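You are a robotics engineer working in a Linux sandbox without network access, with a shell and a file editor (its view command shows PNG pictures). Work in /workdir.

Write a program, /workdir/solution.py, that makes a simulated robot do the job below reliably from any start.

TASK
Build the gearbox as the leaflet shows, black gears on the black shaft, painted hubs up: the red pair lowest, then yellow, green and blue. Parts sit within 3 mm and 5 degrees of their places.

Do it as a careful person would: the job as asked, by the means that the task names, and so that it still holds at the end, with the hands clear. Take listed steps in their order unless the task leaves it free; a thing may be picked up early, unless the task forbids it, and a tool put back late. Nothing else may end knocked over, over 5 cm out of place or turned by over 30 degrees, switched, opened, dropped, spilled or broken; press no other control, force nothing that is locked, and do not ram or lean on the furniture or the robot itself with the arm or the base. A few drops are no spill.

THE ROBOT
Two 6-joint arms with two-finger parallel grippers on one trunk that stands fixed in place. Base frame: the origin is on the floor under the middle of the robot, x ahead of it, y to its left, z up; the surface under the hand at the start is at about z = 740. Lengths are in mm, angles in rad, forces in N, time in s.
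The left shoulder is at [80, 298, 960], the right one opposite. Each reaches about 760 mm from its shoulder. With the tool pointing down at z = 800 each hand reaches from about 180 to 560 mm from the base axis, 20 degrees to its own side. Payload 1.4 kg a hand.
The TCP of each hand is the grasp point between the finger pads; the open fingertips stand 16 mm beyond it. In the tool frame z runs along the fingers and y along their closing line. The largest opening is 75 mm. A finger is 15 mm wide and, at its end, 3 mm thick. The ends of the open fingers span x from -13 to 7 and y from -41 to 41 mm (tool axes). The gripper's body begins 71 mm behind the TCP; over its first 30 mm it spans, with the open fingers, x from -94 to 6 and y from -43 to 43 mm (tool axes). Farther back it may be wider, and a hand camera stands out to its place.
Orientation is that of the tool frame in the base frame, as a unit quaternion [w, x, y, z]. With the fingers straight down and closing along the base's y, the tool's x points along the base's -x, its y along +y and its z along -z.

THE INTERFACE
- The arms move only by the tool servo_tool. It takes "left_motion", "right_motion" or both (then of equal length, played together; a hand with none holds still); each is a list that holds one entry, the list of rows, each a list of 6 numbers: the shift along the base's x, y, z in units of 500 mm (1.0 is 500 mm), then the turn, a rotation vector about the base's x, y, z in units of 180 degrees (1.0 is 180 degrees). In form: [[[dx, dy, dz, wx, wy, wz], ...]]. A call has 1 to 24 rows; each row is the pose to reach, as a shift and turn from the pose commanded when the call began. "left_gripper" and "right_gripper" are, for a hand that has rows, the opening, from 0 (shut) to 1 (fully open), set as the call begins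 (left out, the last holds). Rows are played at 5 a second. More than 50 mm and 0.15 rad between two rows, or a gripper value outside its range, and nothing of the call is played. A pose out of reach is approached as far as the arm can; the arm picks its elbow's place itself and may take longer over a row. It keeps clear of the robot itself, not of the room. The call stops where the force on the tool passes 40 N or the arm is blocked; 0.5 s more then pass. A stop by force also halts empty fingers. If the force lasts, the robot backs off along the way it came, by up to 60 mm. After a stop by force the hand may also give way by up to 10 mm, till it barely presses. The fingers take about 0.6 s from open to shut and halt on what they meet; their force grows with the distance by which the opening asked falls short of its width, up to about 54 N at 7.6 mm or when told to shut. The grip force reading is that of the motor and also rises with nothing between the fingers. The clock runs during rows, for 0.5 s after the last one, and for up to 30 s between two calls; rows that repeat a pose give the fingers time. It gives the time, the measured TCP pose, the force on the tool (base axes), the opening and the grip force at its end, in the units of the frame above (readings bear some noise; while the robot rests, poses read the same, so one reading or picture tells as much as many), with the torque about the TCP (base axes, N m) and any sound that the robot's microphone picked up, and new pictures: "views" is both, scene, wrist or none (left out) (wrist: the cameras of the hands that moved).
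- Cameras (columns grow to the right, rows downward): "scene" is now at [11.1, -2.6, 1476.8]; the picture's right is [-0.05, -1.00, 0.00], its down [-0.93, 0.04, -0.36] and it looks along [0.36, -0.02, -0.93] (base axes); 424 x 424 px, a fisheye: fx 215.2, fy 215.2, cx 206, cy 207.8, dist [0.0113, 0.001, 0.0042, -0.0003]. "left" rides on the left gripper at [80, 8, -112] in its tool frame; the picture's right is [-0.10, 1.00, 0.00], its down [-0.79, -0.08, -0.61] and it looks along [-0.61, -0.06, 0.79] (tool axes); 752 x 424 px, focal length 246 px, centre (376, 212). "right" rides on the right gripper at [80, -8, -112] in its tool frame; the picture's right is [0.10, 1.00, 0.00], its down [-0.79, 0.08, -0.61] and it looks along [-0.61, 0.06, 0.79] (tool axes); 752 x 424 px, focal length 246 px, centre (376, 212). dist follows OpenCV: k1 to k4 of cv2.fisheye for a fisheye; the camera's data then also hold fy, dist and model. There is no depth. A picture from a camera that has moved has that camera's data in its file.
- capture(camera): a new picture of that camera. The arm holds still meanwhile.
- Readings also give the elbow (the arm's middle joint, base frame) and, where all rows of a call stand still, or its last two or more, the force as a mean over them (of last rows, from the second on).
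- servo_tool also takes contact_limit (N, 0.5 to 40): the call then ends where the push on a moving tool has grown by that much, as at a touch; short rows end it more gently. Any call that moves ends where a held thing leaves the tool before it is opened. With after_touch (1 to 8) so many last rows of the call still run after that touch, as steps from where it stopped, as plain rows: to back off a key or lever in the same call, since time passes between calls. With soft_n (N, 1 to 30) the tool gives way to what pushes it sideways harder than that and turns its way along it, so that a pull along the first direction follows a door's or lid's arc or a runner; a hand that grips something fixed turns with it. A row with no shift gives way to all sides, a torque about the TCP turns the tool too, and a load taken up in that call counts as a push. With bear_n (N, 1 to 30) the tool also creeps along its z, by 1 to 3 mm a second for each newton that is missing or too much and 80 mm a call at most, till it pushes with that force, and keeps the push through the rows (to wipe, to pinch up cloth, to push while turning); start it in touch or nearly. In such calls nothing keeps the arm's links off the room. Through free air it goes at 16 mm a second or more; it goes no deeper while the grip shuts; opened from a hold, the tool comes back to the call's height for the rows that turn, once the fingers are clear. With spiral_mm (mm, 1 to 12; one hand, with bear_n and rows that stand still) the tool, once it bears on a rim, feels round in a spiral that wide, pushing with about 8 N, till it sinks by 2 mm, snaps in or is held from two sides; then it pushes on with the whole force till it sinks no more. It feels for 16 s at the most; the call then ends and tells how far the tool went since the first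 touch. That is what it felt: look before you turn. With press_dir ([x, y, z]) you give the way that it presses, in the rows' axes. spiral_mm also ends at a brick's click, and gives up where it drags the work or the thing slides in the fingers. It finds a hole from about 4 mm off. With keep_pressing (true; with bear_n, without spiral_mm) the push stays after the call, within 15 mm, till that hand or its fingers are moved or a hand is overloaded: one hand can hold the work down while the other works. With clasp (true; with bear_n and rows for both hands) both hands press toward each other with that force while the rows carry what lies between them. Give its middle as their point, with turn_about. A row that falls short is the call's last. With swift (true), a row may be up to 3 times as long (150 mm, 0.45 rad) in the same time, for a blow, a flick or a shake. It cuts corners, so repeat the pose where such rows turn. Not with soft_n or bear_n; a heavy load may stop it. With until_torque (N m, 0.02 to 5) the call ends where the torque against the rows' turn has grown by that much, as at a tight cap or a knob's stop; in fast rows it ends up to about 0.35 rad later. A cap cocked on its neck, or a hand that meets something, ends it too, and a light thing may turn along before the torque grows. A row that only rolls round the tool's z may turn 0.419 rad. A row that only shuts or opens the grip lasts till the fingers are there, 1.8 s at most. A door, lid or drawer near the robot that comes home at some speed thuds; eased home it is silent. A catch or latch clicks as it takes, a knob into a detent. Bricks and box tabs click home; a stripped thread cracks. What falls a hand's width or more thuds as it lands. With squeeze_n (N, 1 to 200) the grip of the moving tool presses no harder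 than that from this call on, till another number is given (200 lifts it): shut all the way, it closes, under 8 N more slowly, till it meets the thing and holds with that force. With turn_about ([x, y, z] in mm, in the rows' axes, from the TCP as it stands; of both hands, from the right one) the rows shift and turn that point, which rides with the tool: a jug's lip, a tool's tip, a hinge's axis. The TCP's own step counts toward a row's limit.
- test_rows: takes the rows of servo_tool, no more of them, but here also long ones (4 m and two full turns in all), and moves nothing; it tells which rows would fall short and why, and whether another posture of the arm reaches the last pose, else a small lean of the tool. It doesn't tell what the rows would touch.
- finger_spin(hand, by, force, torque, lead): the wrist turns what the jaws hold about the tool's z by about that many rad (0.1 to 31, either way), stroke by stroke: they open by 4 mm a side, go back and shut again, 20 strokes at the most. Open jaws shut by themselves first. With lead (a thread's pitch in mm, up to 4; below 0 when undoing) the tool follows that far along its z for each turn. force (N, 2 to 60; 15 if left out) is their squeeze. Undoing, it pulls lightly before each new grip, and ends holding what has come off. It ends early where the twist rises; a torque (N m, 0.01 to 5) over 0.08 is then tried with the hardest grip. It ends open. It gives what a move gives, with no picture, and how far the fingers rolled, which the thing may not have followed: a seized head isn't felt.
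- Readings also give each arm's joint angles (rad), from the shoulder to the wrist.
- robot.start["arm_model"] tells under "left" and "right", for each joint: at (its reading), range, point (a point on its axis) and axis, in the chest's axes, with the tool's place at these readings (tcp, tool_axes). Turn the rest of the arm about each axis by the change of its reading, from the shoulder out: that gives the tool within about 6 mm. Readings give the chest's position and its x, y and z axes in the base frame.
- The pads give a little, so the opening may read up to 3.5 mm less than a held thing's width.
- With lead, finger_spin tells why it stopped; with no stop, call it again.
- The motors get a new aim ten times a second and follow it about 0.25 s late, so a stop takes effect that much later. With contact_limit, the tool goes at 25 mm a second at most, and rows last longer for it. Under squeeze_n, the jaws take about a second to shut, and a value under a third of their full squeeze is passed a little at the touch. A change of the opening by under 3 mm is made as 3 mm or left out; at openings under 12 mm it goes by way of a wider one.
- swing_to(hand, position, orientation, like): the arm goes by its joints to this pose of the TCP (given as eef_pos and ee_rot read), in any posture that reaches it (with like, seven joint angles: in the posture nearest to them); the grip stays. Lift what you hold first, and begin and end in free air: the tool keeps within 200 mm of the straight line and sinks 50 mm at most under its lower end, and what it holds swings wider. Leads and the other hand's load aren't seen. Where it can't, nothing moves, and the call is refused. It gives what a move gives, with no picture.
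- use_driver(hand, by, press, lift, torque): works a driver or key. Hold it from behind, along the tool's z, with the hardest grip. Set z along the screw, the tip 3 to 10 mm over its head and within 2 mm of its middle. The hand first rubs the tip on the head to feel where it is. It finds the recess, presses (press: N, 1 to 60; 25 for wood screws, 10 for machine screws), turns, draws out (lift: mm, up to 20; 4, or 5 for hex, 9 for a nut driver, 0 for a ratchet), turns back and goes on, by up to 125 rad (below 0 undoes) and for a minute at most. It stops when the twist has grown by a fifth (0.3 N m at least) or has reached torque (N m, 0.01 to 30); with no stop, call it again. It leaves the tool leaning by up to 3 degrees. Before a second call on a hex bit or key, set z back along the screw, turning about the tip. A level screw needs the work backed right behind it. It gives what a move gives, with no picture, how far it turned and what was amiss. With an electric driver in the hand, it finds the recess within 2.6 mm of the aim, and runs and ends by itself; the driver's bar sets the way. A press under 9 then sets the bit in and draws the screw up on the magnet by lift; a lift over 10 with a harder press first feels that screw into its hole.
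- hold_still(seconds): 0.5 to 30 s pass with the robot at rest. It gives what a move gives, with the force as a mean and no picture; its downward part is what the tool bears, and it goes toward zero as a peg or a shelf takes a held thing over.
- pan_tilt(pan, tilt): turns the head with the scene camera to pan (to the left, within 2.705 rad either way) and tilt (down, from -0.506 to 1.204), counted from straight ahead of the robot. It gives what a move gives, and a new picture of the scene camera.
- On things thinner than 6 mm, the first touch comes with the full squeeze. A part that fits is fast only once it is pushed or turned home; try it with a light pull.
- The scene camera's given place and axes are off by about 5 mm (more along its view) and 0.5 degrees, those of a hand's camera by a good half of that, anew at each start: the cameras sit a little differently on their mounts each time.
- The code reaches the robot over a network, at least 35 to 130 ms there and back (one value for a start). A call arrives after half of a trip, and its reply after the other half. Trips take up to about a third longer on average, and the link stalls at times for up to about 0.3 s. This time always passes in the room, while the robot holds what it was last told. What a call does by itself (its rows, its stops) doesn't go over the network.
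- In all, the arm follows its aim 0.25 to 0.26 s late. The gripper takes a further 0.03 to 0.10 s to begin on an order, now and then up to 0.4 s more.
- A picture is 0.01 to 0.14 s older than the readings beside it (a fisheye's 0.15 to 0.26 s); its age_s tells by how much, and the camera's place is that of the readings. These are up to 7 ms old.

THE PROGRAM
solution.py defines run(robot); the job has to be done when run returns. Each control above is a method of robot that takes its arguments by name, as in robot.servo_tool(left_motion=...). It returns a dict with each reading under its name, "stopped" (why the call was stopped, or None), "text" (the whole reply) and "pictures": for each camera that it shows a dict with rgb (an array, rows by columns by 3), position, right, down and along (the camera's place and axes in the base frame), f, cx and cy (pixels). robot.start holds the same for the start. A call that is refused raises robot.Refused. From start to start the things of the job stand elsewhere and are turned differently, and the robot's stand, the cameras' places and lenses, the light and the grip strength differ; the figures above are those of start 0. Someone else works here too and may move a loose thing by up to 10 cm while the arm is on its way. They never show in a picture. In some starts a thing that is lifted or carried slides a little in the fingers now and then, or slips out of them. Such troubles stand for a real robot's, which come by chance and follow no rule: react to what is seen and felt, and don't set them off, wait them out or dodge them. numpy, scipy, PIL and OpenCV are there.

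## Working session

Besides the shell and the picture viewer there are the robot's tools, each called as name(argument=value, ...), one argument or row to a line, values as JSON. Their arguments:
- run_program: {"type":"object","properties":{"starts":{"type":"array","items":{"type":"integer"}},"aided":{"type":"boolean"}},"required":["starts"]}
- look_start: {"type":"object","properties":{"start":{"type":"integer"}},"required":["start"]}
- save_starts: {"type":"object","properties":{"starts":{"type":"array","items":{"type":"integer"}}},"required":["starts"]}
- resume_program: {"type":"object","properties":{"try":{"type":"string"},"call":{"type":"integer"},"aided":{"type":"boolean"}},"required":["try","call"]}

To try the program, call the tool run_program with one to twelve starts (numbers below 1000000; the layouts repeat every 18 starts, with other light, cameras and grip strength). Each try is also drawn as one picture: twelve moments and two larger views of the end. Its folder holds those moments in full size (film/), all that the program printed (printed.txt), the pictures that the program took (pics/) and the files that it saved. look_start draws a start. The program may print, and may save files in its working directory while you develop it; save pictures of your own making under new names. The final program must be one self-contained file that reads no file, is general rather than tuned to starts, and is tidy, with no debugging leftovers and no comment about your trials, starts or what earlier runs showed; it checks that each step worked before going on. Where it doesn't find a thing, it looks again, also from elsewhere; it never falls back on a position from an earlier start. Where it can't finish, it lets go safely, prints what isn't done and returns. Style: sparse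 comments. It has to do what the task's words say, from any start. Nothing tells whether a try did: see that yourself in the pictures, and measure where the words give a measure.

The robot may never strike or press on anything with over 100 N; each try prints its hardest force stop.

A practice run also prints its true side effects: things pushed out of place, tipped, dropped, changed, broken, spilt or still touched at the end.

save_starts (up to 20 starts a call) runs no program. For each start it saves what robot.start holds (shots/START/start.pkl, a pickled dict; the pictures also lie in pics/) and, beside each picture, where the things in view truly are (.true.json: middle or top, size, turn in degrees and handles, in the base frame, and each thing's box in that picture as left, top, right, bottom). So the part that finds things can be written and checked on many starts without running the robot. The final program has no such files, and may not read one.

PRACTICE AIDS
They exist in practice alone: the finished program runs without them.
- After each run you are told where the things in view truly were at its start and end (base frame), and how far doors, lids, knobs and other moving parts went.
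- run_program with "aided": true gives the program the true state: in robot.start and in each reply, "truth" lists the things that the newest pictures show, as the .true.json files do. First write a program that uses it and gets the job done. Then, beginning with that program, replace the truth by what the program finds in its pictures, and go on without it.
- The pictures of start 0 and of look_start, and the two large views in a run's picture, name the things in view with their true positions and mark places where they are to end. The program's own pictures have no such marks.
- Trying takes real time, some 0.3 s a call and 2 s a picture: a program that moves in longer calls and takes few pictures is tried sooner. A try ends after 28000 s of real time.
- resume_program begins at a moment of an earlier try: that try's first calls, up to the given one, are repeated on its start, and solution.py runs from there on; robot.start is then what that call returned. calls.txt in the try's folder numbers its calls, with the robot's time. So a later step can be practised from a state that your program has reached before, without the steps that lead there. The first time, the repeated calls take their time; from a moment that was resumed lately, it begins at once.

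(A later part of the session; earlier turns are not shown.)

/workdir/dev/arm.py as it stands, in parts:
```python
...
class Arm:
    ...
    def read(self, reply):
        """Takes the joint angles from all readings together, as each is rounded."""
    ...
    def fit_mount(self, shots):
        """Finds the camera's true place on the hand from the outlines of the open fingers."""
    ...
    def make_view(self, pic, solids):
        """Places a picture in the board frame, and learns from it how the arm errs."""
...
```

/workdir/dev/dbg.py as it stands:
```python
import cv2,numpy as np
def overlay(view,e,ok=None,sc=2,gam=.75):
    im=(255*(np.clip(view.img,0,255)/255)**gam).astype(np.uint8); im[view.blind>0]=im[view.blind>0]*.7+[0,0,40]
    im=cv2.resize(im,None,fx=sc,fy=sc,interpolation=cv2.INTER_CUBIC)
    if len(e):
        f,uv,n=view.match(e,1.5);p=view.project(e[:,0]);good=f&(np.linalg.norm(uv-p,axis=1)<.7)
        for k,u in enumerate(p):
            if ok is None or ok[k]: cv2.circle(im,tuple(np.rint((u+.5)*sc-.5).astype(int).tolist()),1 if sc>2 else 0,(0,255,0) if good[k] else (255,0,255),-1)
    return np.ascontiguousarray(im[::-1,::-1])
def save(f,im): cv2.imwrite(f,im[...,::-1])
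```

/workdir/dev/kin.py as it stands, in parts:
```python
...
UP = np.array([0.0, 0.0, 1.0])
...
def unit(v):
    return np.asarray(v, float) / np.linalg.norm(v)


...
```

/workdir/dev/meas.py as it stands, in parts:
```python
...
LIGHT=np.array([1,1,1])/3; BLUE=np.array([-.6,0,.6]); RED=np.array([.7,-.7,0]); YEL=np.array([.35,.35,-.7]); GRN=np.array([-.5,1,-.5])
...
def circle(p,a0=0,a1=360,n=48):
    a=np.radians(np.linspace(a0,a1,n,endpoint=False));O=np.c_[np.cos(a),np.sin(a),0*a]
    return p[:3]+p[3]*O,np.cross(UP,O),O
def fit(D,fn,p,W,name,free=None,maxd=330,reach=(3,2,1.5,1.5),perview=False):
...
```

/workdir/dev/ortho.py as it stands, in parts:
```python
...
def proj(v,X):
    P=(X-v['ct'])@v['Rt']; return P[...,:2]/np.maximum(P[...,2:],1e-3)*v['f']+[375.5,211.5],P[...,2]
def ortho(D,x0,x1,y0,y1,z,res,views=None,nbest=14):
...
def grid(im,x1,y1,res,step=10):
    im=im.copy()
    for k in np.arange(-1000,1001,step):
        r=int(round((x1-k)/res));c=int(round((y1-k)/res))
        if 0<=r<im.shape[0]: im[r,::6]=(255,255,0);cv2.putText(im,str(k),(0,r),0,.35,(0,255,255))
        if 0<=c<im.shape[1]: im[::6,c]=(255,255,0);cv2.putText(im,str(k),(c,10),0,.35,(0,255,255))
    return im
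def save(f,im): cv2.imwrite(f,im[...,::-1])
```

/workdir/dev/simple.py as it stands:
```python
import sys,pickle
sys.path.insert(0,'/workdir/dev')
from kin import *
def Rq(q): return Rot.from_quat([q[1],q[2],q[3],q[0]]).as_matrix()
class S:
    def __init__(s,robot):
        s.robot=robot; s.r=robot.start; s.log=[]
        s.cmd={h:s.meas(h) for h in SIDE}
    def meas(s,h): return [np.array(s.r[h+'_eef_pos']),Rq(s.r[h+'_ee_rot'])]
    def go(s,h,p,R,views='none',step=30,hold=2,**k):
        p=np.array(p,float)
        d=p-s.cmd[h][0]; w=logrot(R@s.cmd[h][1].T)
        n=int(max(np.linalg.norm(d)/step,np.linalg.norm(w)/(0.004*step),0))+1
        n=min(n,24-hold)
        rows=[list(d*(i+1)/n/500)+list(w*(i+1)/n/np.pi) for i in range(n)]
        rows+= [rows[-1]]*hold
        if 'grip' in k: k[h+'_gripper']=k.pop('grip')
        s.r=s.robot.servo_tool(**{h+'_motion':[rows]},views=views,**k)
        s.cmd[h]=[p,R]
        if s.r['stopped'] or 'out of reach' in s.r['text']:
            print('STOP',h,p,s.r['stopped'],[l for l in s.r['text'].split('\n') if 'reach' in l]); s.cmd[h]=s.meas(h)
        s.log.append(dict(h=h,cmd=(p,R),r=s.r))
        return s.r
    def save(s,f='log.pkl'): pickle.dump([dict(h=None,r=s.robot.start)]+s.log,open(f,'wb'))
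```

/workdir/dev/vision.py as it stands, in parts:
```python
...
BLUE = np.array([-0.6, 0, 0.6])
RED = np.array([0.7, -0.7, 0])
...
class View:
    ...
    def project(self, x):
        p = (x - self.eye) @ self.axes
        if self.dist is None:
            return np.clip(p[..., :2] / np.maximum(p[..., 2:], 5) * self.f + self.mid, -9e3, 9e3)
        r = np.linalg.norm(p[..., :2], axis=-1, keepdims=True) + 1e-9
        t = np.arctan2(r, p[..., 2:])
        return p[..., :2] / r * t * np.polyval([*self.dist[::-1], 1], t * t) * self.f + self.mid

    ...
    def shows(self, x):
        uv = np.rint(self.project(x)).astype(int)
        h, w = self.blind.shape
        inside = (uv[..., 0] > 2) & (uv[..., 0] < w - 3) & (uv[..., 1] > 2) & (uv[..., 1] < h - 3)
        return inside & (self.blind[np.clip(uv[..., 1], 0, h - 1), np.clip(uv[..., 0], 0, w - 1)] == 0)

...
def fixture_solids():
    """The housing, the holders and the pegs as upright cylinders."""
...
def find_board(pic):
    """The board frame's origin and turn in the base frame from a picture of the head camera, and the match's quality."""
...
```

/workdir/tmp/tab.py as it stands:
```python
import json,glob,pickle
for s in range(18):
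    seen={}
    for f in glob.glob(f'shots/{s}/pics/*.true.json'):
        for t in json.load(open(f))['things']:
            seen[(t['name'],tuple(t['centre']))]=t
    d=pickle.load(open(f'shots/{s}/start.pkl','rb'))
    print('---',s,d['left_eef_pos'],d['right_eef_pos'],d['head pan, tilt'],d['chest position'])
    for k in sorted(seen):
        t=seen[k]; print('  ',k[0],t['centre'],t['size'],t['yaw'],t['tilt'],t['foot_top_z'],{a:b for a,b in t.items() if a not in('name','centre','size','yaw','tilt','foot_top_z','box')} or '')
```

```bash
cd /workdir; python3 tmp/tab.py | head -120; ls shots/0 shots/0/pics; python3 -c "
import json
d=json.load(open('shots/0/pics/000_scene.true.json'))
print(json.dumps(d)[:2500])"
```

```text
--- 0 [291.9, 266.4, 978.8] [296.2, -399.8, 977.5] [-0.045, 1.201] [-0.1, -0.1, 960.1]
   ball bearing [348.0, -16.0, 759.0] [35.0, 35.0, 11.0] -30.0 0 [754.0, 765.0] 
   ball bearing [348.0, 295.0, 759.0] [35.0, 35.0, 11.0] 147.0 0 [754.0, 765.0] 
   dowel pin [506.0, 290.0, 765.0] [8.0, 8.0, 22.0] 117.0 0 [754.0, 776.0] 
   dowel pin [656.0, -164.0, 765.0] [8.0, 8.0, 22.0] -122.0 0 [754.0, 776.0] 
   large black gear [353.0, 234.0, 760.0] [35.0, 35.0, 13.0] -56.0 0 [754.0, 767.0] 
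   large silver gear [570.0, -304.0, 760.0] [52.0, 52.0, 13.0] 147.0 0 [754.0, 767.0] 
   largest black gear [377.0, 127.0, 760.0] [40.0, 40.0, 13.0] -127.0 0 [754.0, 767.0] 
   largest silver gear [457.0, -227.0, 760.0] [58.0, 58.0, 13.0] 23.0 0 [754.0, 767.0] 
   main shaft [624.0, 210.0, 804.0] [15.0, 15.0, 100.0] -90.0 0 [754.0, 854.0] 
   output shaft [624.0, -90.0, 801.0] [15.0, 15.0, 94.0] -90.0 0 [754.0, 848.0] 
   small black gear [589.0, 381.0, 760.0] [31.0, 31.0, 13.0] 66.0 0 [754.0, 767.0] 
   small silver gear [554.0, -109.0, 760.0] [47.0, 47.0, 13.0] -110.0 0 [754.0, 767.0] 
   smallest black gear [457.0, 327.0, 760.0] [25.0, 25.0, 13.0] -16.0 0 [754.0, 767.0] 
   smallest silver gear [400.0, -94.0, 760.0] [43.0, 43.0, 13.0] -107.0 0 [754.0, 767.0] 
   thrust washer [624.0, -165.0, 763.0] [26.0, 26.0, 2.0] -90.0 0 [762.0, 764.0] 
   thrust washer [624.0, 285.0, 763.0] [26.0, 26.0, 2.0] -90.0 0 [762.0, 764.0] 
--- 1 [314.4, 112.2, 979.4] [247.9, -471.8, 977.9] [-0.438, 1.201] [0.1, 0.0, 959.9]
   ball bearing [375.0, -168.0, 759.0] [35.0, 35.0, 11.0] 155.0 0 [754.0, 765.0] 
   ball bearing [384.0, -34.0, 759.0] [35.0, 35.0, 11.0] -76.0 0 [754.0, 765.0] 
   dowel pin [325.0, -338.0, 751.0] [8.0, 8.0, 22.0] -61.0 0 [740.0, 762.0] 
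   dowel pin [484.0, 145.0, 765.0] [8.0, 8.0, 22.0] -2.0 0 [754.0, 776.0] 
   large black gear [586.0, 281.0, 760.0] [35.0, 35.0, 13.0] -38.0 0 [754.0, 767.0] 
   large silver gear [345.0, -395.0, 760.0] [52.0, 52.0, 13.0] 36.0 0 [754.0, 767.0] 
   largest black gear [354.0, 47.0, 760.0] [40.0, 40.0, 13.0] -36.0 0 [754.0, 767.0] 
   largest silver gear [506.0, -414.0, 760.0] [58.0, 58.0, 13.0] 102.0 0 [754.0, 767.0] 
   main shaft [624.0, 60.0, 804.0] [15.0, 15.0, 100.0] -90.0 0 [754.0, 854.0] 
   output shaft [624.0, -240.0, 801.0] [15.0, 15.0, 94.0] -90.0 0 [754.0, 848.0] 
   small black gear [448.0, 50.0, 760.0] [31.0, 31.0, 13.0] 76.0 0 [754.0, 767.0] 
   small silver gear [681.0, -432.0, 756.0] [47.0, 47.0, 13.0] -70.0 25 [737.0, 774.0] 
   smallest black gear [431.0, 342.0, 752.0] [25.0, 25.0, 13.0] 178.0 90 [735.0, 769.0] 
   smallest silver gear [327.0, -243.0, 755.0] [43.0, 43.0, 13.0] 15.0 27 [738.0, 773.0] 
   thrust washer [624.0, -315.0, 763.0] [26.0, 26.0, 2.0] -90.0 0 [762.0, 764.0] 
   thrust washer [624.0, 135.0, 763.0] [26.0, 26.0, 2.0] -90.0 0 [762.0, 764.0] 
--- 2 [294.3, 158.0, 978.8] [272.8, -441.8, 1017.4] [0.192, 0.693] [0.1, 0.2, 960.0]
   ball bearing [372.0, -113.0, 759.0] [35.0, 35.0, 11.0] -179.0 0 [754.0, 765.0] 
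   ball bearing [411.0, 108.0, 759.0] [35.0, 35.0, 11.0] 87.0 0 [754.0, 765.0] 
   dowel pin [422.0, 68.0, 765.0] [8.0, 8.0, 22.0] 73.0 0 [754.0, 776.0] 
   dowel pin [577.0, -262.0, 765.0] [8.0, 8.0, 22.0] 51.0 0 [754.0, 776.0] 
   large black gear [638.0, 344.0, 760.0] [35.0, 35.0, 13.0] 171.0 0 [754.0, 767.0] 
   large silver gear [658.0, -303.0, 760.0] [52.0, 52.0, 13.0] 166.0 0 [754.0, 767.0] 
   largest black gear [450.0, 443.0, 755.0] [40.0, 40.0, 13.0] -118.0 27 [737.0, 773.0] 
   largest silver gear [357.0, -312.0, 760.0] [58.0, 58.0, 13.0] 166.0 0 [754.0, 767.0] 
   main shaft [624.0, 160.0, 804.0] [15.0, 15.0, 100.0] -90.0 0 [754.0, 854.0] 
   output shaft [624.0, -140.0, 801.0] [15.0, 15.0, 94.0] -90.0 0 [754.0, 848.0] 
   small black gear [424.0, 175.0, 760.0] [31.0, 31.0, 13.0] -111.0 0 [754.0, 767.0] 
   small silver gear [537.0, -378.0, 760.0] [47.0, 47.0, 13.0] -99.0 0 [754.0, 767.0] 
   smallest black gear [350.0, 216.0, 760.0] [25.0, 25.0, 13.0] 173.0 0 [754.0, 767.0] 
   smallest silver gear [390.0, -34.0, 760.0] [43.0, 43.0, 13.0] -20.0 0 [754.0, 767.0] 
   thrust washer [624.0, -215.0, 763.0] [26.0, 26.0, 2.0] -90.0 0 [762.0, 764.0] 
   thrust washer [624.0, 235.0, 763.0] [26.0, 26.0, 2.0] -90.0 0 [762.0, 764.0] 
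--- 3 [243.4, 481.5, 977.9] [274.8, -439.1, 977.4] [0.288, 0.969] [0.2, 0.1, 960.0]
   ball bearing [505.0, -291.0, 759.0] [35.0, 35.0, 11.0] 168.0 0 [754.0, 765.0] 
   ball bearing [515.0, 299.0, 759.0] [35.0, 35.0, 11.0] -179.0 0 [754.0, 765.0] 
   dowel pin [529.0, 250.0, 765.0] [8.0, 8.0, 22.0] -44.0 0 [754.0, 776.0] 
   end plate [459.0, 411.0, 770.0] [174.0, 82.0, 14.0] 0.0 0 [763.0, 777.0] 
   large black gear [347.0, 125.0, 760.0] [35.0, 35.0, 13.0] -72.0 0 [754.0, 767.0] 
   large silver gear [517.0, -144.0, 760.0] [52.0, 52.0, 13.0] 173.0 0 [754.0, 767.0] 
   largest black gear [406.0, 140.0, 760.0] [40.0, 40.0, 13.0] 91.0 0 [754.0, 767.0] 
   largest silver gear [391.0, -40.0, 760.0] [58.0, 58.0, 13.0] 51.0 0 [754.0, 767.0] 
   main shaft [624.0, 210.0, 804.0] [15.0, 15.0, 100.0] -90.0 0 [754.0, 854.0] 
   output shaft [624.0, -90.0, 801.0] [15.0, 15.0, 94.0] -90.0 0 [754.0, 848.0] 
   shift drum [391.0, -228.0, 799.0] [28.0, 28.0, 91.0] -23.0 0 [754.0, 845.0] 
   small black gear [582.0, 229.0, 760.0] [31.0, 31.0, 13.0] 73.0 0 [754.0, 767.0] 
   small silver gear [326.0, -148.0, 755.0] [47.0, 47.0, 13.0] 171.0 25 [738.0, 773.0] 
   smallest black gear [306.0, 303.0, 746.0] [25.0, 25.0, 13.0] 93.0 180 [740.0, 753.0] 
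   smallest silver gear [628.0, -229.0, 760.0] [43.0, 43.0, 13.0] 2.0 0 [754.0, 767.0] 
   thrust washer [624.0, 285.0, 763.0] [26.0, 26.0, 2.0] -90.0 0 [762.0, 764.0] 
--- 4 [230.5, 491.5, 977.7] [281.5, -424.5, 977.8] [-0.318, 0.833] [-0.1, -0.2, 959.8]
   ball bearing [382.0, -4.0, 755.0] [35.0, 35.0, 11.0] -179.0 40 [739.0, 770.0] 
   ball bearing [520.0, 231.0, 759.0] [35.0, 35.0, 11.0] -176.0 0 [754.0, 765.0] 
   dowel pin [407.0, 211.0, 765.0] [8.0, 8.0, 22.0] -169.0 0 [754.0, 776.0] 
   dowel pin [454.0, 19.0, 765.0] [8.0, 8.0, 22.0] 35.0 0 [754.0, 776.0] 
   end plate [509.0, 361.0, 770.0] [174.0, 82.0, 14.0] 0.0 0 [763.0, 777.0] 
   large black gear [544.0, 167.0, 760.0] [35.0, 35.0, 13.0] 47.0 0 [754.0, 767.0] 
   large silver gear [384.0, -242.0, 759.0] [52.0, 52.0, 13.0] -26.0 32 [735.0, 782.0] 
   largest black gear [410.0, 96.0, 760.0] [40.0, 40.0, 13.0] -117.0 0 [754.0, 767.0] 
   largest silver gear [524.0, -339.0, 760.0] [58.0, 58.0, 13.0] -42.0 0 [754.0, 767.0] 
   main shaft [674.0, 160.0, 804.0] [15.0, 15.0, 100.0] -90.0 0 [754.0, 854.0] 
   output shaft [674.0, -140.0, 801.0] [15.0, 15.0, 94.0] -90.0 0 [754.0, 848.0] 
   shift drum [460.0, -188.0, 799.0] [28.0, 28.0, 91.0] 44.0 0 [754.0, 845.0] 
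   small black gear [709.0, 372.0, 760.0] [31.0, 31.0, 13.0] 76.0 0 [754.0, 767.0] 
   small silver gear [624.0, -296.0, 760.0] [47.0, 47.0, 13.0] 60.0 0 [754.0, 767.0] 
   smallest black gear [437.0, 278.0, 760.0] [25.0, 25.0, 13.0] 83.0 0 [754.0, 767.0] 
   smallest silver gear [734.0, -351.0, 754.0] [43.0, 43.0, 13.0] 105.0 24 [738.0, 771.0] 
--- 5 [273.9, 442.6, 977.2] [300.7, -145.5, 979.0] [0.407, 1.201] [0.1, 0.0, 960.0]
   ball bearing [463.0, 134.0, 759.0] [35.0, 35.0, 11.0] 35.0 0 [754.0, 765.0] 
   ball bearing [516.0, -388.0, 759.0] [35.0, 35.0, 11.0] 55.0 0 [754.0, 765.0] 
   dowel pin [390.0, 232.0, 765.0] [8.0, 8.0, 22.0] -126.0 0 [754.0, 776.0] 
   dowel pin [641.0, -55.0, 765.0] [8.0, 8.0, 22.0] 174.0 0 [754.0, 776.0] 
   end plate [459.0, 311.0, 770.0] [174.0, 82.0, 14.0] 0.0 0 [763.0, 777.0] 
   gearbox board [504.0, -40.0, 758.0] [840.0, 330.0, 36.0] -90.0 0 [740.0, 776.0] 
   large black gear [534.0, 128.0, 760.0] [35.0, 35.0, 13.0] -102.0 0 [754.0, 767.0] 
   large silver gear [370.0, -357.0, 760.0] [52.0, 52.0, 13.0] -147.0 0 [754.0, 767.0] 
   largest black gear [343.0, 100.0, 760.0] [40.0, 40.0, 13.0] -42.0 0 [754.0, 767.0] 
   largest silver gear [342.0, -196.0, 760.0] [58.0, 58.0, 13.0] 18.0 0 [754.0, 767.0] 
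   main shaft [624.0, 110.0, 804.0] [15.0, 15.0, 100.0] -90.0 0 [754.0, 854.0] 
   output shaft [624.0, -190.0, 801.0] [15.0, 15.0, 94.0] -90.0 0 [754.0, 848.0] 
   shift drum [526.0, -262.0, 799.0] [28.0, 28.0, 91.0] -74.0 0 [754.0, 845.0] 
   small black gear [331.0, 22.0, 755.0] [31.0, 31.0, 13.0] -35.0 45 [736.0, 774.0] 
   small silver gear [644.0, -422.0, 760.0] [47.0, 47.0, 13.0] -93.0 0 [754.0, 767.0] 
   smallest silver gear [334.0, -73.0, 758.0] [43.0, 43.0, 13.0] 153.0 39 [736.0, 781.0] 
--- 6 [342.2, 199.9, 979.0] [287.3, -418.0, 977.7] [0.421, 1.201] [0.0, -0.0, 959.9]
   ball bearing [482.0, -284.0, 759.0] [35.0, 35.0, 11.0] 64.0 0 [754.0, 765.0] 
   ball bearing [540.0, 303.0, 759.0] [35.0, 35.0, 11.0] -39.0 0 [754.0, 765.0] 
   dowel pin [420.0, 187.0, 765.0] [8.0, 8.0, 22.0] -110.0 0 [754.0, 776.0] 
   large black gear [553.0, 216.0, 760.0] [35.0, 35.0, 13.0] -5.0 0 [754.0, 767.0] 
   large silver gear [384.0, 19.0, 760.0] [52.0, 52.0, 13.0] 68.0 0 [754.0, 767.0] 
   largest black gear [332.0, 261.0, 757.0] [40.0, 40.0, 13.0] -115.0 36 [735.0, 778.0] 
   largest silver gear [412.0, -110.0, 760.0] [58.0, 58.0, 13.0] -25.0 0 [754.0, 767.0] 
   main shaft [624.0, 210.0, 804.0] [15.0, 15.0, 100.0] -90.0 0 [754.0, 854.0] 
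   output shaft [624.0, -90.0, 801.0] [15.0, 15.0, 94.0] -90.0 0 [754.0, 848.0] 
   shift drum [489.0, -107.0, 799.0] [28.0, 28.0, 91.0] -171.0 0 [754.0, 845.0] 
   small black gear [343.0, 185.0, 760.0] [31.0, 31.0, 13.0] -110.0 0 [754.0, 767.0] 
   small silver gear [594.0, -330.0, 760.0] [47.0, 47.0, 13.0] -69.0 0 [754.0, 767.0] 
   smallest black gear [589.0, 458.0, 760.0] [25.0, 25.0, 13.0] -124.0 0 [754.0, 767.0] 
   smallest silver gear [330.0, -218.0, 756.0] [43.0, 43.0, 13.0] -151.0 31 [736.0, 777.0] 
   thrust washer [624.0, -165.0, 763.0] [26.0, 26.0, 2.0] -90.0 0 [762.0, 764.0] 
   thrust washer [624.0, 285.0, 763.0] [26.0, 26.0, 2.0] -90.0 0 [762.0, 764.0] 
--- 7 [286.7, 174.7, 1014.7] [268.4, -446.8, 977.9] [0.354, 1.201] [0.1, -0.1, 960.2]
shots/0:
pics
start.pkl

shots/0/pics:
000_left.json
000_left.png
000_left.true.json
000_right.json
000_right.png
000_right.true.json
000_scene.json
000_scene.png
000_scene.true.json
{"time_s": 0.0, "things": [{"name": "ball bearing", "centre": [348.0, 295.0, 759.0], "size": [35.0, 35.0, 11.0], "yaw": 147.0, "tilt": 0, "foot_top_z": [754.0, 765.0], "box": [120, 193, 129, 202]}, {"name": "main shaft", "centre": [624.0, 210.0, 804.0], "size": [15.0, 15.0, 100.0], "yaw": -90.0, "tilt": 0, "foot_top_z": [754.0, 854.0], "box": [143, 123, 152, 138]}, {"name": "thrust washer", "centre": [624.0, 285.0, 763.0], "size": [26.0, 26.0, 2.0], "yaw": -90.0, "tilt": 0, "foot_top_z": [762.0, 764.0]}, {"name": "dowel pin", "centre": [506.0, 290.0, 765.0], "size": [8.0, 8.0, 22.0], "yaw": 117.0, "tilt": 0, "foot_top_z": [754.0, 776.0]}, {"name": "ball bearing", "centre": [348.0, -16.0, 759.0], "size": [35.0, 35.0, 11.0], "yaw": -30.0, "tilt": 0, "foot_top_z": [754.0, 765.0], "box": [201, 189, 210, 199]}, {"name": "output shaft", "centre":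 [624.0, -90.0, 801.0], "size": [15.0, 15.0, 94.0], "yaw": -90.0, "tilt": 0, "foot_top_z": [754.0, 848.0], "box": [218, 121, 223, 134]}, {"name": "thrust washer", "centre": [624.0, -165.0, 763.0], "size": [26.0, 26.0, 2.0], "yaw": -90.0, "tilt": 0, "foot_top_z": [762.0, 764.0]}, {"name": "dowel pin", "centre": [656.0, -164.0, 765.0], "size": [8.0, 8.0, 22.0], "yaw": -122.0, "tilt": 0, "foot_top_z": [754.0, 776.0]}, {"name": "smallest black gear", "centre": [457.0, 327.0, 760.0], "size": [25.0, 25.0, 13.0], "yaw": -16.0, "tilt": 0, "foot_top_z": [754.0, 767.0]}, {"name": "largest silver gear", "centre": [457.0, -227.0, 760.0], "size": [58.0, 58.0, 13.0], "yaw": 23.0, "tilt": 0, "foot_top_z": [754.0, 767.0], "box": [250, 161, 264, 174]}, {"name": "small black gear", "centre": [589.0, 381.0, 760.0], "size": [31.0, 31.0, 13.0], "yaw": 66.0, "tilt": 0, "foot_top_z": [754.0, 767.0]}, {"name": "large silver gear", "centre": [570.0, -304.0, 760.0], "size": [52.0, 52.0, 13.0], "yaw": 147.0, "tilt": 0, "foot_top_z": [754.0, 767.0], "box": [263, 140, 276, 151]}, {"name": "large black gear", "centre": [353.0, 234.0, 760.0], "size": [35.0, 35.0, 13.0], "yaw": -56.0, "tilt": 0, "foot_top_z": [754.0, 767.0], "box": [134, 190, 144, 200]}, {"name": "small silver gear", "centre": [554.0, -109.0, 760.0], "size": [47.0, 47.0, 13.0], "yaw": -110.0, "tilt": 0, "foot_top_z": [754.0, 767.0], "box": [220, 143, 232, 153]}, {"name": "largest black gear", "centre": [377.0, 127.0, 760.0], "size": [40.0, 40.0, 13.0], "yaw": -127.0, "tilt": 0, "foot_top_z": [754.0, 767.0], "box": [161, 182, 173, 193]}, {"name": "smallest silver gear", "centre": [400.0Traceback (most recent call last):
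  File "/workdir/tmp/tab.py", line 10, in <module>
    t=seen[k]; print('  ',k[0],t['centre'],t['size'],t['yaw'],t['tilt'],t['foot_top_z'],{a:b for a,b in t.items() if a not in('name','centre','size','yaw','tilt','foot_top_z','box')} or '')
               ~~~~~^^^^^^^^^^^^^^^^^^^^^^^^^^^^^^^^^^^^^^^^^^^^^^^^^^^^^^^^^^^^^^^^^^^^^^^^^^^^^^^^^^^^^^^^^^^^^^^^^^^^^^^^^^^^^^^^^^^^^^^^^^^^^^^^^^^^^^^^^^^^^^^^^^^^^^^^^^^^^^^^^^^^^^^^^
BrokenPipeError: [Errno 32] Broken pipe
```

```bash
cd /workdir; cat dev/meas.py dev/ortho.py; cat solution.py; ls runs/004_start0 runs/004_start0/pics | head -30
```

```text
import sys; sys.path.insert(0,'/workdir/dev')
from ortho import *
from scipy.optimize import least_squares
LIGHT=np.array([1,1,1])/3; BLUE=np.array([-.6,0,.6]); RED=np.array([.7,-.7,0]); YEL=np.array([.35,.35,-.7]); GRN=np.array([-.5,1,-.5])
def search(v,mask,X,T,O,W,reach):
    uv,d=proj(v,X);t=proj(v,X+.1*T)[0]-uv;t/=np.linalg.norm(t,axis=1)[:,None]+1e-12
    n=t[:,::-1]*[1,-1];n*=np.sign(np.sum(n*(proj(v,X+.1*O)[0]-uv),1))[:,None]
    ok=(d>30)&(uv[:,0]>4)&(uv[:,0]<747)&(uv[:,1]>4)&(uv[:,1]<419)
    ok[ok]=mask[uv[ok,1].astype(int),uv[ok,0].astype(int)]==0
    s=np.arange(-reach-1,reach+1.01,.5)
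    if 'img' not in v: v['img']=v['rgb'].astype(np.float32)
    pr=sum(cv2.remap(v['img'],(uv[:,None]+s[None,:,None]*n[:,None]+k*t[:,None]).astype(np.float32),None,cv2.INTER_CUBIC) for k in(-1,0,1))/3
    g=pr[:,:-2]-pr[:,2:]
    g=np.linalg.norm(g,axis=2)/1.7 if W is None else g@W
    s=s[1:-1];k=np.argmax(g[:,1:-1]*np.exp(-.5*(s[1:-1]/reach)**2),1)+1;i=np.arange(len(X))
    a,b,c=g[i,k-1],g[i,k],g[i,k+1];ok&=(b>=a)&(b>=c)&(b>5)
    off=s[k]+.25*(a-c)/np.minimum(a-2*b+c,-1e-6)
    return ok,uv+off[:,None]*n,n
def circle(p,a0=0,a1=360,n=48):
    a=np.radians(np.linspace(a0,a1,n,endpoint=False));O=np.c_[np.cos(a),np.sin(a),0*a]
    return p[:3]+p[3]*O,np.cross(UP,O),O
def fit(D,fn,p,W,name,free=None,maxd=330,reach=(3,2,1.5,1.5),perview=False):
    p=np.array(p,float);free=list(range(len(p))) if free is None else free
    for rc in reach:
        obs=[]
        for v in D['V']:
            X,T,O=fn(p,v) if perview else fn(p)
            ok,uv,n=search(v,D['masks'][v['h']],X,T,O,W,rc);ok&=np.linalg.norm(X-v['ct'],axis=1)<maxd
            if ok.sum()>3: obs.append((v,ok,uv[ok],n[ok]))
        def res(x):
            q=p.copy();q[free]=x
            return np.concatenate([np.sum((proj(v,(fn(q,v) if perview else fn(q))[0][ok])[0]-uv)*n,1) for v,ok,uv,n in obs])
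        r=least_squares(res,p[free],loss='cauchy',f_scale=.3);p[free]=r.x
    print(f'{name:18s}',p.round(2),len(obs),len(r.fun),np.median(abs(r.fun)).round(2));return p
def line(a,b,o,n=24):
    t=np.linspace(0,1,n)[:,None];a=np.array(a,float);b=np.array(b,float)
    return a+(b-a)*t,np.tile(unit(b-a),(n,1)),np.tile(np.array(o,float),(n,1))
import sys,pickle,cv2
sys.path.insert(0,'/workdir/dev')
from kin import *
def proj(v,X):
    P=(X-v['ct'])@v['Rt']; return P[...,:2]/np.maximum(P[...,2:],1e-3)*v['f']+[375.5,211.5],P[...,2]
def ortho(D,x0,x1,y0,y1,z,res,views=None,nbest=14):
    xs=np.arange(x1,x0,-res);ys=np.arange(y1,y0,-res)
    G=np.stack(np.broadcast_arrays(xs[:,None],ys[None,:],float(z)),-1);st=[]
    c=np.array([(x0+x1)/2,(y0+y1)/2,z]);cand=[]
    for v in views or D['V']:
        u,d=proj(v,c)
        if d>0 and 0<u[0]<751 and 0<u[1]<423 and not D['masks'][v['h']][int(u[1]),int(u[0])]:
            cand.append((d*np.linalg.norm(v['ct']-c)/(v['ct'][2]-z),len(cand),v))
    for _,_,v in sorted(cand)[:nbest]:
        u,d=proj(v,G);u=u.astype(np.float32)
        im=cv2.remap(v['rgb'],u,None,cv2.INTER_CUBIC).astype(np.float32)
        m=cv2.remap(1-D['masks'][v['h']],u,None,cv2.INTER_NEAREST)>0
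        im[~(m&(d>0))]=np.nan;st.append(im)
    import warnings; warnings.simplefilter('ignore')
    return np.nan_to_num(np.nanmedian(st,0)).astype(np.uint8)
def grid(im,x1,y1,res,step=10):
    im=im.copy()
    for k in np.arange(-1000,1001,step):
        r=int(round((x1-k)/res));c=int(round((y1-k)/res))
        if 0<=r<im.shape[0]: im[r,::6]=(255,255,0);cv2.putText(im,str(k),(0,r),0,.35,(0,255,255))
        if 0<=c<im.shape[1]: im[::6,c]=(255,255,0);cv2.putText(im,str(k),(c,10),0,.35,(0,255,255))
    return im
def save(f,im): cv2.imwrite(f,im[...,::-1])
import sys; sys.path.insert(0,'/workdir/dev')
from simple import *
r_=np.radians
def run(robot):
    s=S(robot)
    for h,p0,R0 in(('left',[519,81,900],tool_rot(r_(-25),r_(25))),('right',[450,-300,830],tool_rot(0,r_(10)))):
        sd=SIDE[h]
        s.go(h,p0,R0,hold=4)
        q0=joints_for(sd,np.array(p0,float),R0)
        for j in range(6):
            for a in (.3,.6,.9,1.2,1.5,1.8,1.5,1.2,.9,.6,.3,0,-.3,-.6,0):
                q=q0.copy();q[j]+=r_(a)*(1.5 if j>2 else .6);_,_,p,R=chain(sd,q)
                s.go(h,p,R,hold=1)
        s.go(h,[380,sd*250,950],tool_rot(0,r_(10)))
    s.go('right',[400,-150,1050],tool_rot(r_(70),r_(30)))
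    s.go('right',[390,-10,1080],tool_rot(r_(90),r_(35)),grip=1)
    lean=rotvec([r_(-42),0,0])
    for g,yaw in((1,0),(1,90),(1,-90),(0,0),(0,90),(0,-90)):
        p=np.array([390,70,880]);R=lean@tool_rot(r_(yaw),0)
        if margin(1,p,R)<.03: print('skip',yaw);continue
        s.go('left',p,lean@tool_rot(0,0))
        s.go('left',p,R,grip=g,hold=5); rr=s.r
        s.r={**rr,**robot.capture(camera='right')}; s.log.append(dict(h='right',cmd=None,r=s.r))
    s.save()
runs/004_start0:
calls.txt
film
film.png
log.pkl
pics
printed.txt
sfm.pkl
sfm2.pkl
sfm3.pkl
solution.py

runs/004_start0/pics:
000_left.json
000_left.png
000_right.json
000_right.png
000_scene.json
000_scene.png
001_left.json
001_left.png
002_left.json
002_left.png
003_left.json
003_left.png
005_left.json
005_left.png
006_left.json
006_left.png
007_left.json
```

View /workdir/start0/pics/000_scene.png

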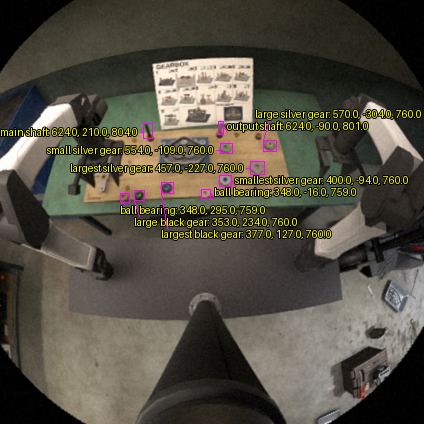

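```bash
cd /workdir; cat > tmp/o1.py <<'E'
import sys; sys.path.insert(0,'dev')
from ortho import *
D=pickle.load(open('runs/004_start0/sfm3.pkl','rb'))
print(len(D['V']))
a=grid(ortho(D,360,560,355,475,777,.25,nbest=5),560,475,.25)
b=grid(ortho(D,360,560,355,475,773,.25,nbest=5),560,475,.25)
save('tmp/a.png',np.hstack([a,b]))
for i,v in enumerate(D['V']):
    u,d=proj(v,np.array([459,411,770.]))
    if d>0 and 0<u[0]<751 and 0<u[1]<423: print(i,v['h'],u.round(),d.round(),v['ct'].round())
E
python3 tmp/o1.py
```

```text
62
1 left [474. 208.] 394.0 [ 220.  276. 1095.]
6 left [503. 102.] 321.0 [271. 158. 997.]
7 left [619.  94.] 313.0 [ 331.   63. 1051.]
8 left [452.  65.] 275.0 [ 278.  387. 1046.]
11 left [630.  29.] 254.0 [ 287.  178. 1062.]
12 left [478. 133.] 302.0 [249. 249. 986.]
15 left [558. 105.] 385.0 [ 228.   57. 1051.]
17 left [649.  17.] 205.0 [ 382.  165. 1002.]
19 left [575.  28.] 229.0 [ 340.  229. 1031.]
21 left [733.  33.] 193.0 [337. 117. 954.]
23 left [558.  16.] 167.0 [352. 286. 954.]
35 right [695. 152.] 414.0 [ 391. -212. 1049.]
37 right [669. 193.] 422.0 [ 461. -210.  984.]
38 right [616. 188.] 440.0 [ 383. -152. 1008.]
41 right [570. 117.] 358.0 [ 247.   82. 1041.]
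43 right [514. 225.] 637.0 [ 351. -275. 1000.]
44 right [412. 233.] 557.0 [ 286.  -59. 1032.]
45 right [687. 169.] 405.0 [ 289. -168. 1033.]
48 right [731. 184.] 321.0 [ 349. -103.  975.]
49 right [665. 158.] 428.0 [ 401. -192. 1046.]
51 right [656. 142.] 267.0 [283.  88. 956.]
54 right [590. 206.] 378.0 [375. -51. 948.]
55 right [685. 153.] 284.0 [341.   3. 950.]
57 right [670. 139.] 265.0 [232.  99. 935.]
58 right [642. 205.] 401.0 [ 436. -152.  944.]
60 right [475. 227.] 452.0 [242.  17. 961.]
61 right [748. 201.] 327.0 [ 434. -149.  963.]
```

View /workdir/tmp/a.png

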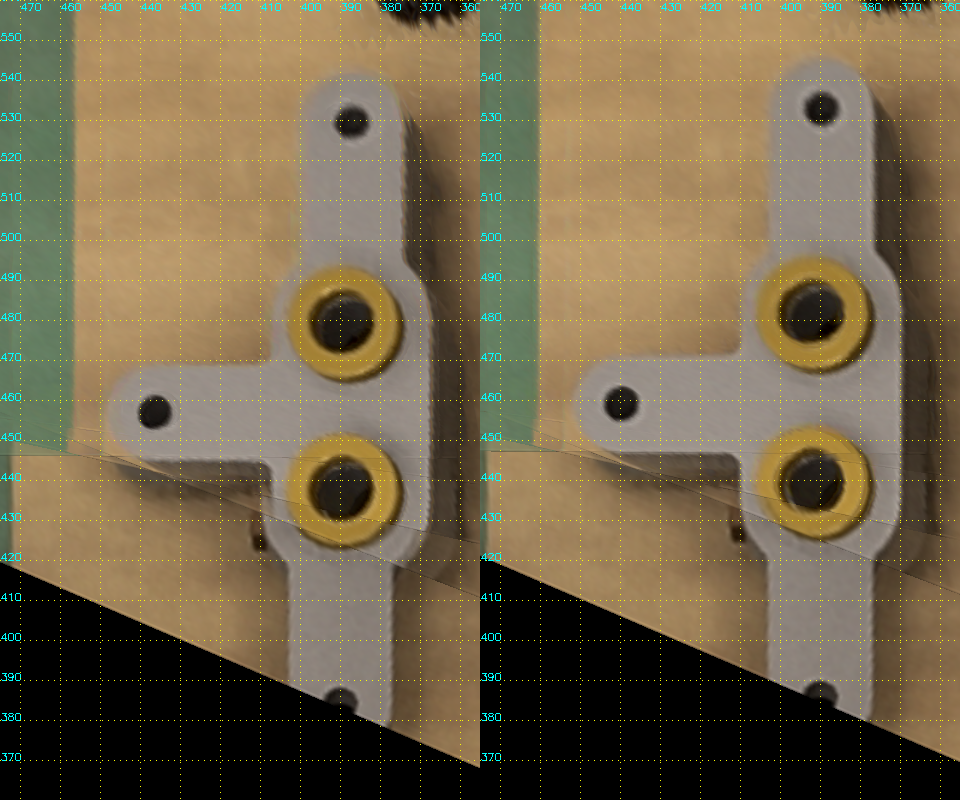

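```bash
cd /workdir; df -h . | tail -1; head -5 runs/004_start0/calls.txt; cat > tmp/o2.py <<'E'
import sys,json; sys.path.insert(0,'dev')
from ortho import *
D=pickle.load(open('runs/004_start0/sfm3.pkl','rb'))
T={}
import glob
for f in glob.glob('shots/0/pics/*.true.json'):
    for t in json.load(open(f))['things']: T[(t['name'],tuple(t['centre']))]=t
items=[('lsg',[457,-227,760],40),('ssg',[400,-94,760],32),('lbg',[377,127,760],30),('sbg',[457,327,760],22),('brg',[348,-16,759],26),('dow',[506,290,765],20),('wash',[624,285,760],24),('plate',[459,391,768],70)]
rows=[]
for name,c,rad in items:
    c=np.array(c,float);cand=[]
    for v in D['V']:
        u,d=proj(v,c);s=rad/d*246
        if d>0 and s<u[0]<751-s and s<u[1]<423-s and not D['masks'][v['h']][int(u[1]),int(u[0])]: cand.append((np.linalg.norm(v['ct']-c),len(cand),v))
    row=[]
    for _,_,v in sorted(cand)[:2]:
        z=unit(c-v['ct']);x=unit(np.cross(z,UP));y=np.cross(z,x);g=np.linspace(-rad,rad,240)
        u,_=proj(v,c+g[None,:,None]*x+g[:,None,None]*y)
        row.append(cv2.remap(v['rgb'],u.astype(np.float32),None,cv2.INTER_CUBIC))
    rows.append(np.hstack(row))
save('tmp/a.png',np.vstack([np.hstack(rows[i:i+2]) for i in range(0,8,2)]))
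E
python3 tmp/o2.py; python3 tmp/tab.py | grep -E "drum|^---" | cut -c1-70 | grep -A1 -E "^---" | grep -v "^--$" | paste -s | tr '\t' '\n' | grep drum
```

```text
/dev/vda        252G  1.9G   80G   3% /
1 2.6 s servo_tool
2 4.8 s servo_tool
3 6.5 s servo_tool
4 8.5 s servo_tool
5 11.2 s servo_tool
   shift drum [391.0, -228.0, 799.0] [28.0, 28.0, 91.0] -23.0 0 [754.0
   shift drum [460.0, -188.0, 799.0] [28.0, 28.0, 91.0] 44.0 0 [754.0,
   shift drum [526.0, -262.0, 799.0] [28.0, 28.0, 91.0] -74.0 0 [754.0
   shift drum [489.0, -107.0, 799.0] [28.0, 28.0, 91.0] -171.0 0 [754.
   shift drum [576.0, -197.0, 799.0] [28.0, 28.0, 91.0] -151.0 0 [754.
   shift drum [573.0, -294.0, 799.0] [28.0, 28.0, 91.0] 147.0 0 [754.0
   shift drum [467.0, -457.0, 799.0] [28.0, 28.0, 91.0] 81.0 0 [754.0,
   shift drum [541.0, -392.0, 799.0] [28.0, 28.0, 91.0] 25.0 0 [754.0,
   shift drum [354.0, -337.0, 799.0] [28.0, 28.0, 91.0] -76.0 0 [754.0
   shift drum [574.0, -329.0, 799.0] [28.0, 28.0, 91.0] 134.0 0 [754.0
   shift drum [527.0, -310.0, 799.0] [28.0, 28.0, 91.0] 165.0 0 [754.0
   shift drum [675.0, -344.0, 785.0] [28.0, 28.0, 91.0] 73.0 0 [740.0,
   shift drum [648.0, -294.0, 799.0] [28.0, 28.0, 91.0] -14.0 0 [754.0
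```

View /workdir/tmp/a.png

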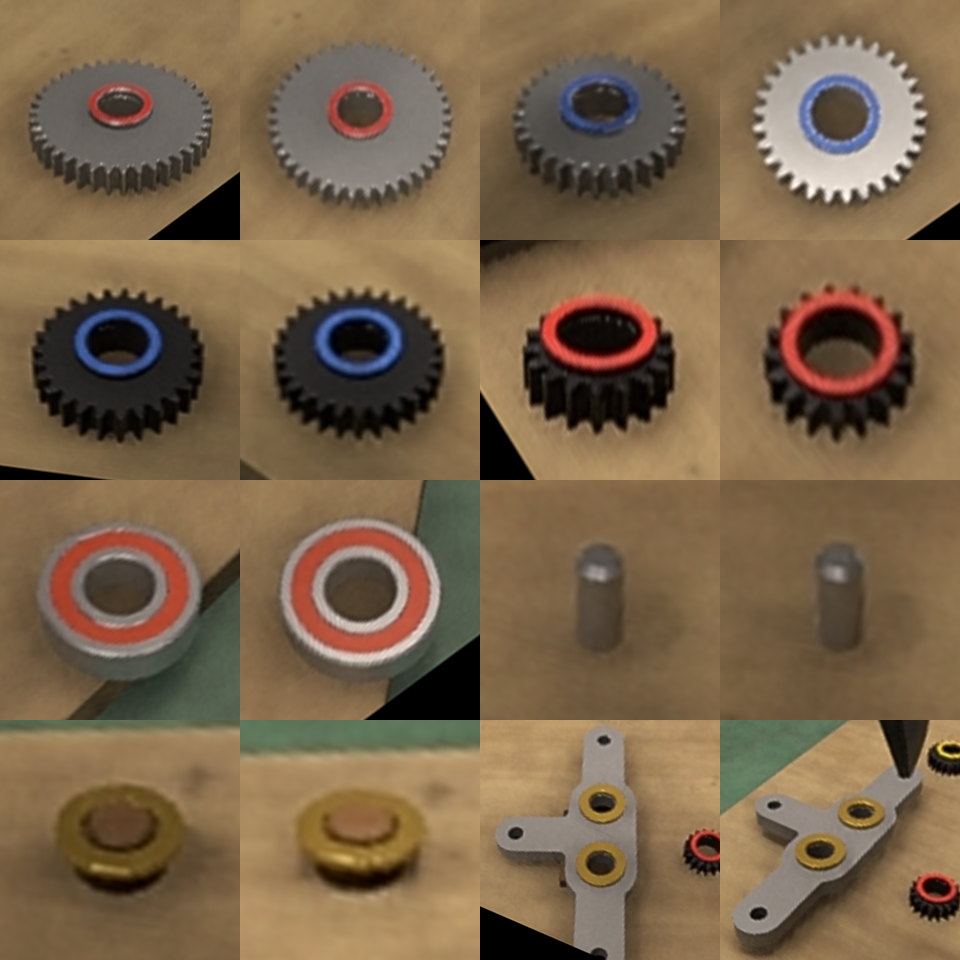

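```bash
cd /workdir; cat > tmp/m2.py <<'E'
import sys; sys.path.insert(0,'dev')
from meas import *
np.set_printoptions(suppress=True)
D=pickle.load(open('runs/004_start0/sfm3.pkl','rb'))
for x in (438,480):
  fit(D,circle,[x,391,776,14],YEL,'bush out',maxd=350)
  fit(D,circle,[x,391,776,8.5],-YEL,'bush in',maxd=350)
fit(D,circle,[533,391,773,4.2],-LIGHT,'dowel hole',maxd=350)
fit(D,circle,[385,391,773,4.2],-LIGHT,'dowel hole',maxd=350)
fit(D,circle,[459,441,773,4.2],-LIGHT,'drum hole',maxd=350)
fit(D,lambda p:circle(p,-80,80),[533,391,773,13],BLUE,'end',maxd=350)
fit(D,lambda p:circle(p,10,170),[459,441,773,12],BLUE,'end T',maxd=350)
fit(D,circle,[624,285,764,13],YEL,'washer',maxd=350)
fit(D,circle,[348,-16,765,14.6],RED,'seal out')
fit(D,circle,[348,-16,765,10.4],-RED,'seal in')
fit(D,circle,[377,127,767,10.5],BLUE,'hub out')
fit(D,circle,[377,127,767,7.5],-BLUE,'hub in')
fit(D,circle,[457,-227,767,10.5],RED,'hub out')
fit(D,circle,[457,-227,767,7.5],-RED,'hub in')
fit(D,lambda p:circle(p,-70,70),[457,-227,765,29],BLUE,'teeth far')
fit(D,lambda p:circle(p,-70,70),[377,127,765,20],-LIGHT,'teeth far')
log=pickle.load(open('runs/004_start10/log.pkl','rb'))
from arm import *
from dbg import *
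o,t,q=find_board(log[0]['r']['pictures']['scene'])
a=Arm(None,'right',log[0]['r']);a.origin=o
L=[l['r'] for l in log if 'right' in l['r'].get('pictures',{})];a.fit_mount([(r['pictures']['right'],75) for r in L[:3]]);V=[]
for r in L[1:]:
    a.read(r);V.append(a.make_view(r['pictures']['right'],fixture_solids()))
pickle.dump(V,open('tmp/V10.pkl','wb'))
E
python3 tmp/m2.py; python3 tmp/tab.py | awk '/^--- 10 /,/^--- 11 /' | grep -E "drum|shaft"; cat runs/004_start10/printed.txt | head -5
```

```text
bush out           [437.92 390.03 776.33  13.88] 6 121 0.11
bush in            [438.2  390.08 776.22   7.6 ] 4 103 0.13
bush out           [480.05 389.88 776.01  13.97] 7 189 0.14
bush in            [480.05 389.89 776.4    7.56] 7 186 0.15
dowel hole         [533.49 389.93 772.48   4.25] 6 231 0.1
dowel hole         [384.78 389.52 773.58   4.16] 3 103 0.05
drum hole          [459.79 439.96 772.46   4.3 ] 2 95 0.07
end                [533.45 390.07 772.07  13.12] 6 209 0.08
end T              [459.54 439.51 772.52  12.37] 2 63 0.07
washer             [623.59 284.84 763.36  12.91] 5 128 0.32
seal out           [347.85 -15.86 764.86  14.63] 12 429 0.09
seal in            [347.85 -15.82 764.82  10.42] 12 437 0.09
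hub out            [376.98 127.28 766.95  10.63] 20 566 0.13
hub in             [377.08 127.24 766.9    7.61] 19 556 0.13
hub out            [ 456.96 -227.02  767.18   10.53] 8 241 0.16
hub in             [ 457.37 -227.45  766.58    7.59] 8 252 0.17
teeth far          [ 457.29 -226.93  762.15   30.15] 8 146 0.16
teeth far          [376.95 127.31 763.38  21.23] 22 573 0.3
   main shaft [624.0, 10.0, 804.0] [15.0, 15.0, 100.0] -90.0 0 [754.0, 854.0] 
   output shaft [624.0, -290.0, 801.0] [15.0, 15.0, 94.0] -90.0 0 [754.0, 848.0] 
   shift drum [467.0, -457.0, 799.0] [28.0, 28.0, 91.0] 81.0 0 [754.0, 845.0] 
STOP left [ 343.01329424 -168.8227827   896.25914552] None ['left hand out of reach, approached as far as the arm can: row 9 (row 9: the arm would meet the other arm; short by 7.0 mm and 0.0 rad)']
```

```bash
cd /workdir; cat > tmp/o3.py <<'E'
import sys; sys.path.insert(0,'dev')
import pickle
from arm import *
from dbg import *
V=pickle.load(open('tmp/V10.pkl','rb'))
def crops(c,rx,ry,n,res=.2):
    c=np.array(c,float);cand=[]
    for v in V:
        if v.shows(c+np.array([[0,0,ry*.8],[0,0,-ry*.8]])).all(): cand.append((np.linalg.norm(v.eye-c)/np.hypot(*unit(v.eye-c)[:2]),len(cand),v))
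    row=[]
    for _,_,v in sorted(cand)[:n]:
        z=unit((c-v.eye)*[1,1,0]);x=unit(np.cross(z,UP));gx=np.arange(-rx,rx,res);gy=np.arange(-ry,ry,res)
        im=np.clip(cv2.remap(v.img,v.project(c+gx[None,:,None]*x-gy[:,None,None]*UP).astype(np.float32),None,cv2.INTER_CUBIC),0,255)
        im=(255*(im/255)**.7).astype(np.uint8)
        for h in range(-20,130,10):
            r=int((c[2]+ry-h)/res)
            if 0<=r<len(im): im[r,::8]=(0,255,255);cv2.putText(im,str(h),(0,r),0,.35,(0,255,255))
        print(np.degrees(np.arcsin(unit(v.eye-c)[2])).round(),np.linalg.norm(v.eye-c).round())
        row.append(im)
    return np.hstack(row)
save('tmp/a.png',np.hstack([crops([467-519,-457+140,45],24,65,3),crops([105,-150,45],20,65,1),crops([105,150,45],20,65,1)]))
E
python3 tmp/o3.py
```

```text
39.0 223.0
47.0 201.0
42.0 312.0
50.0 192.0
37.0 266.0
```

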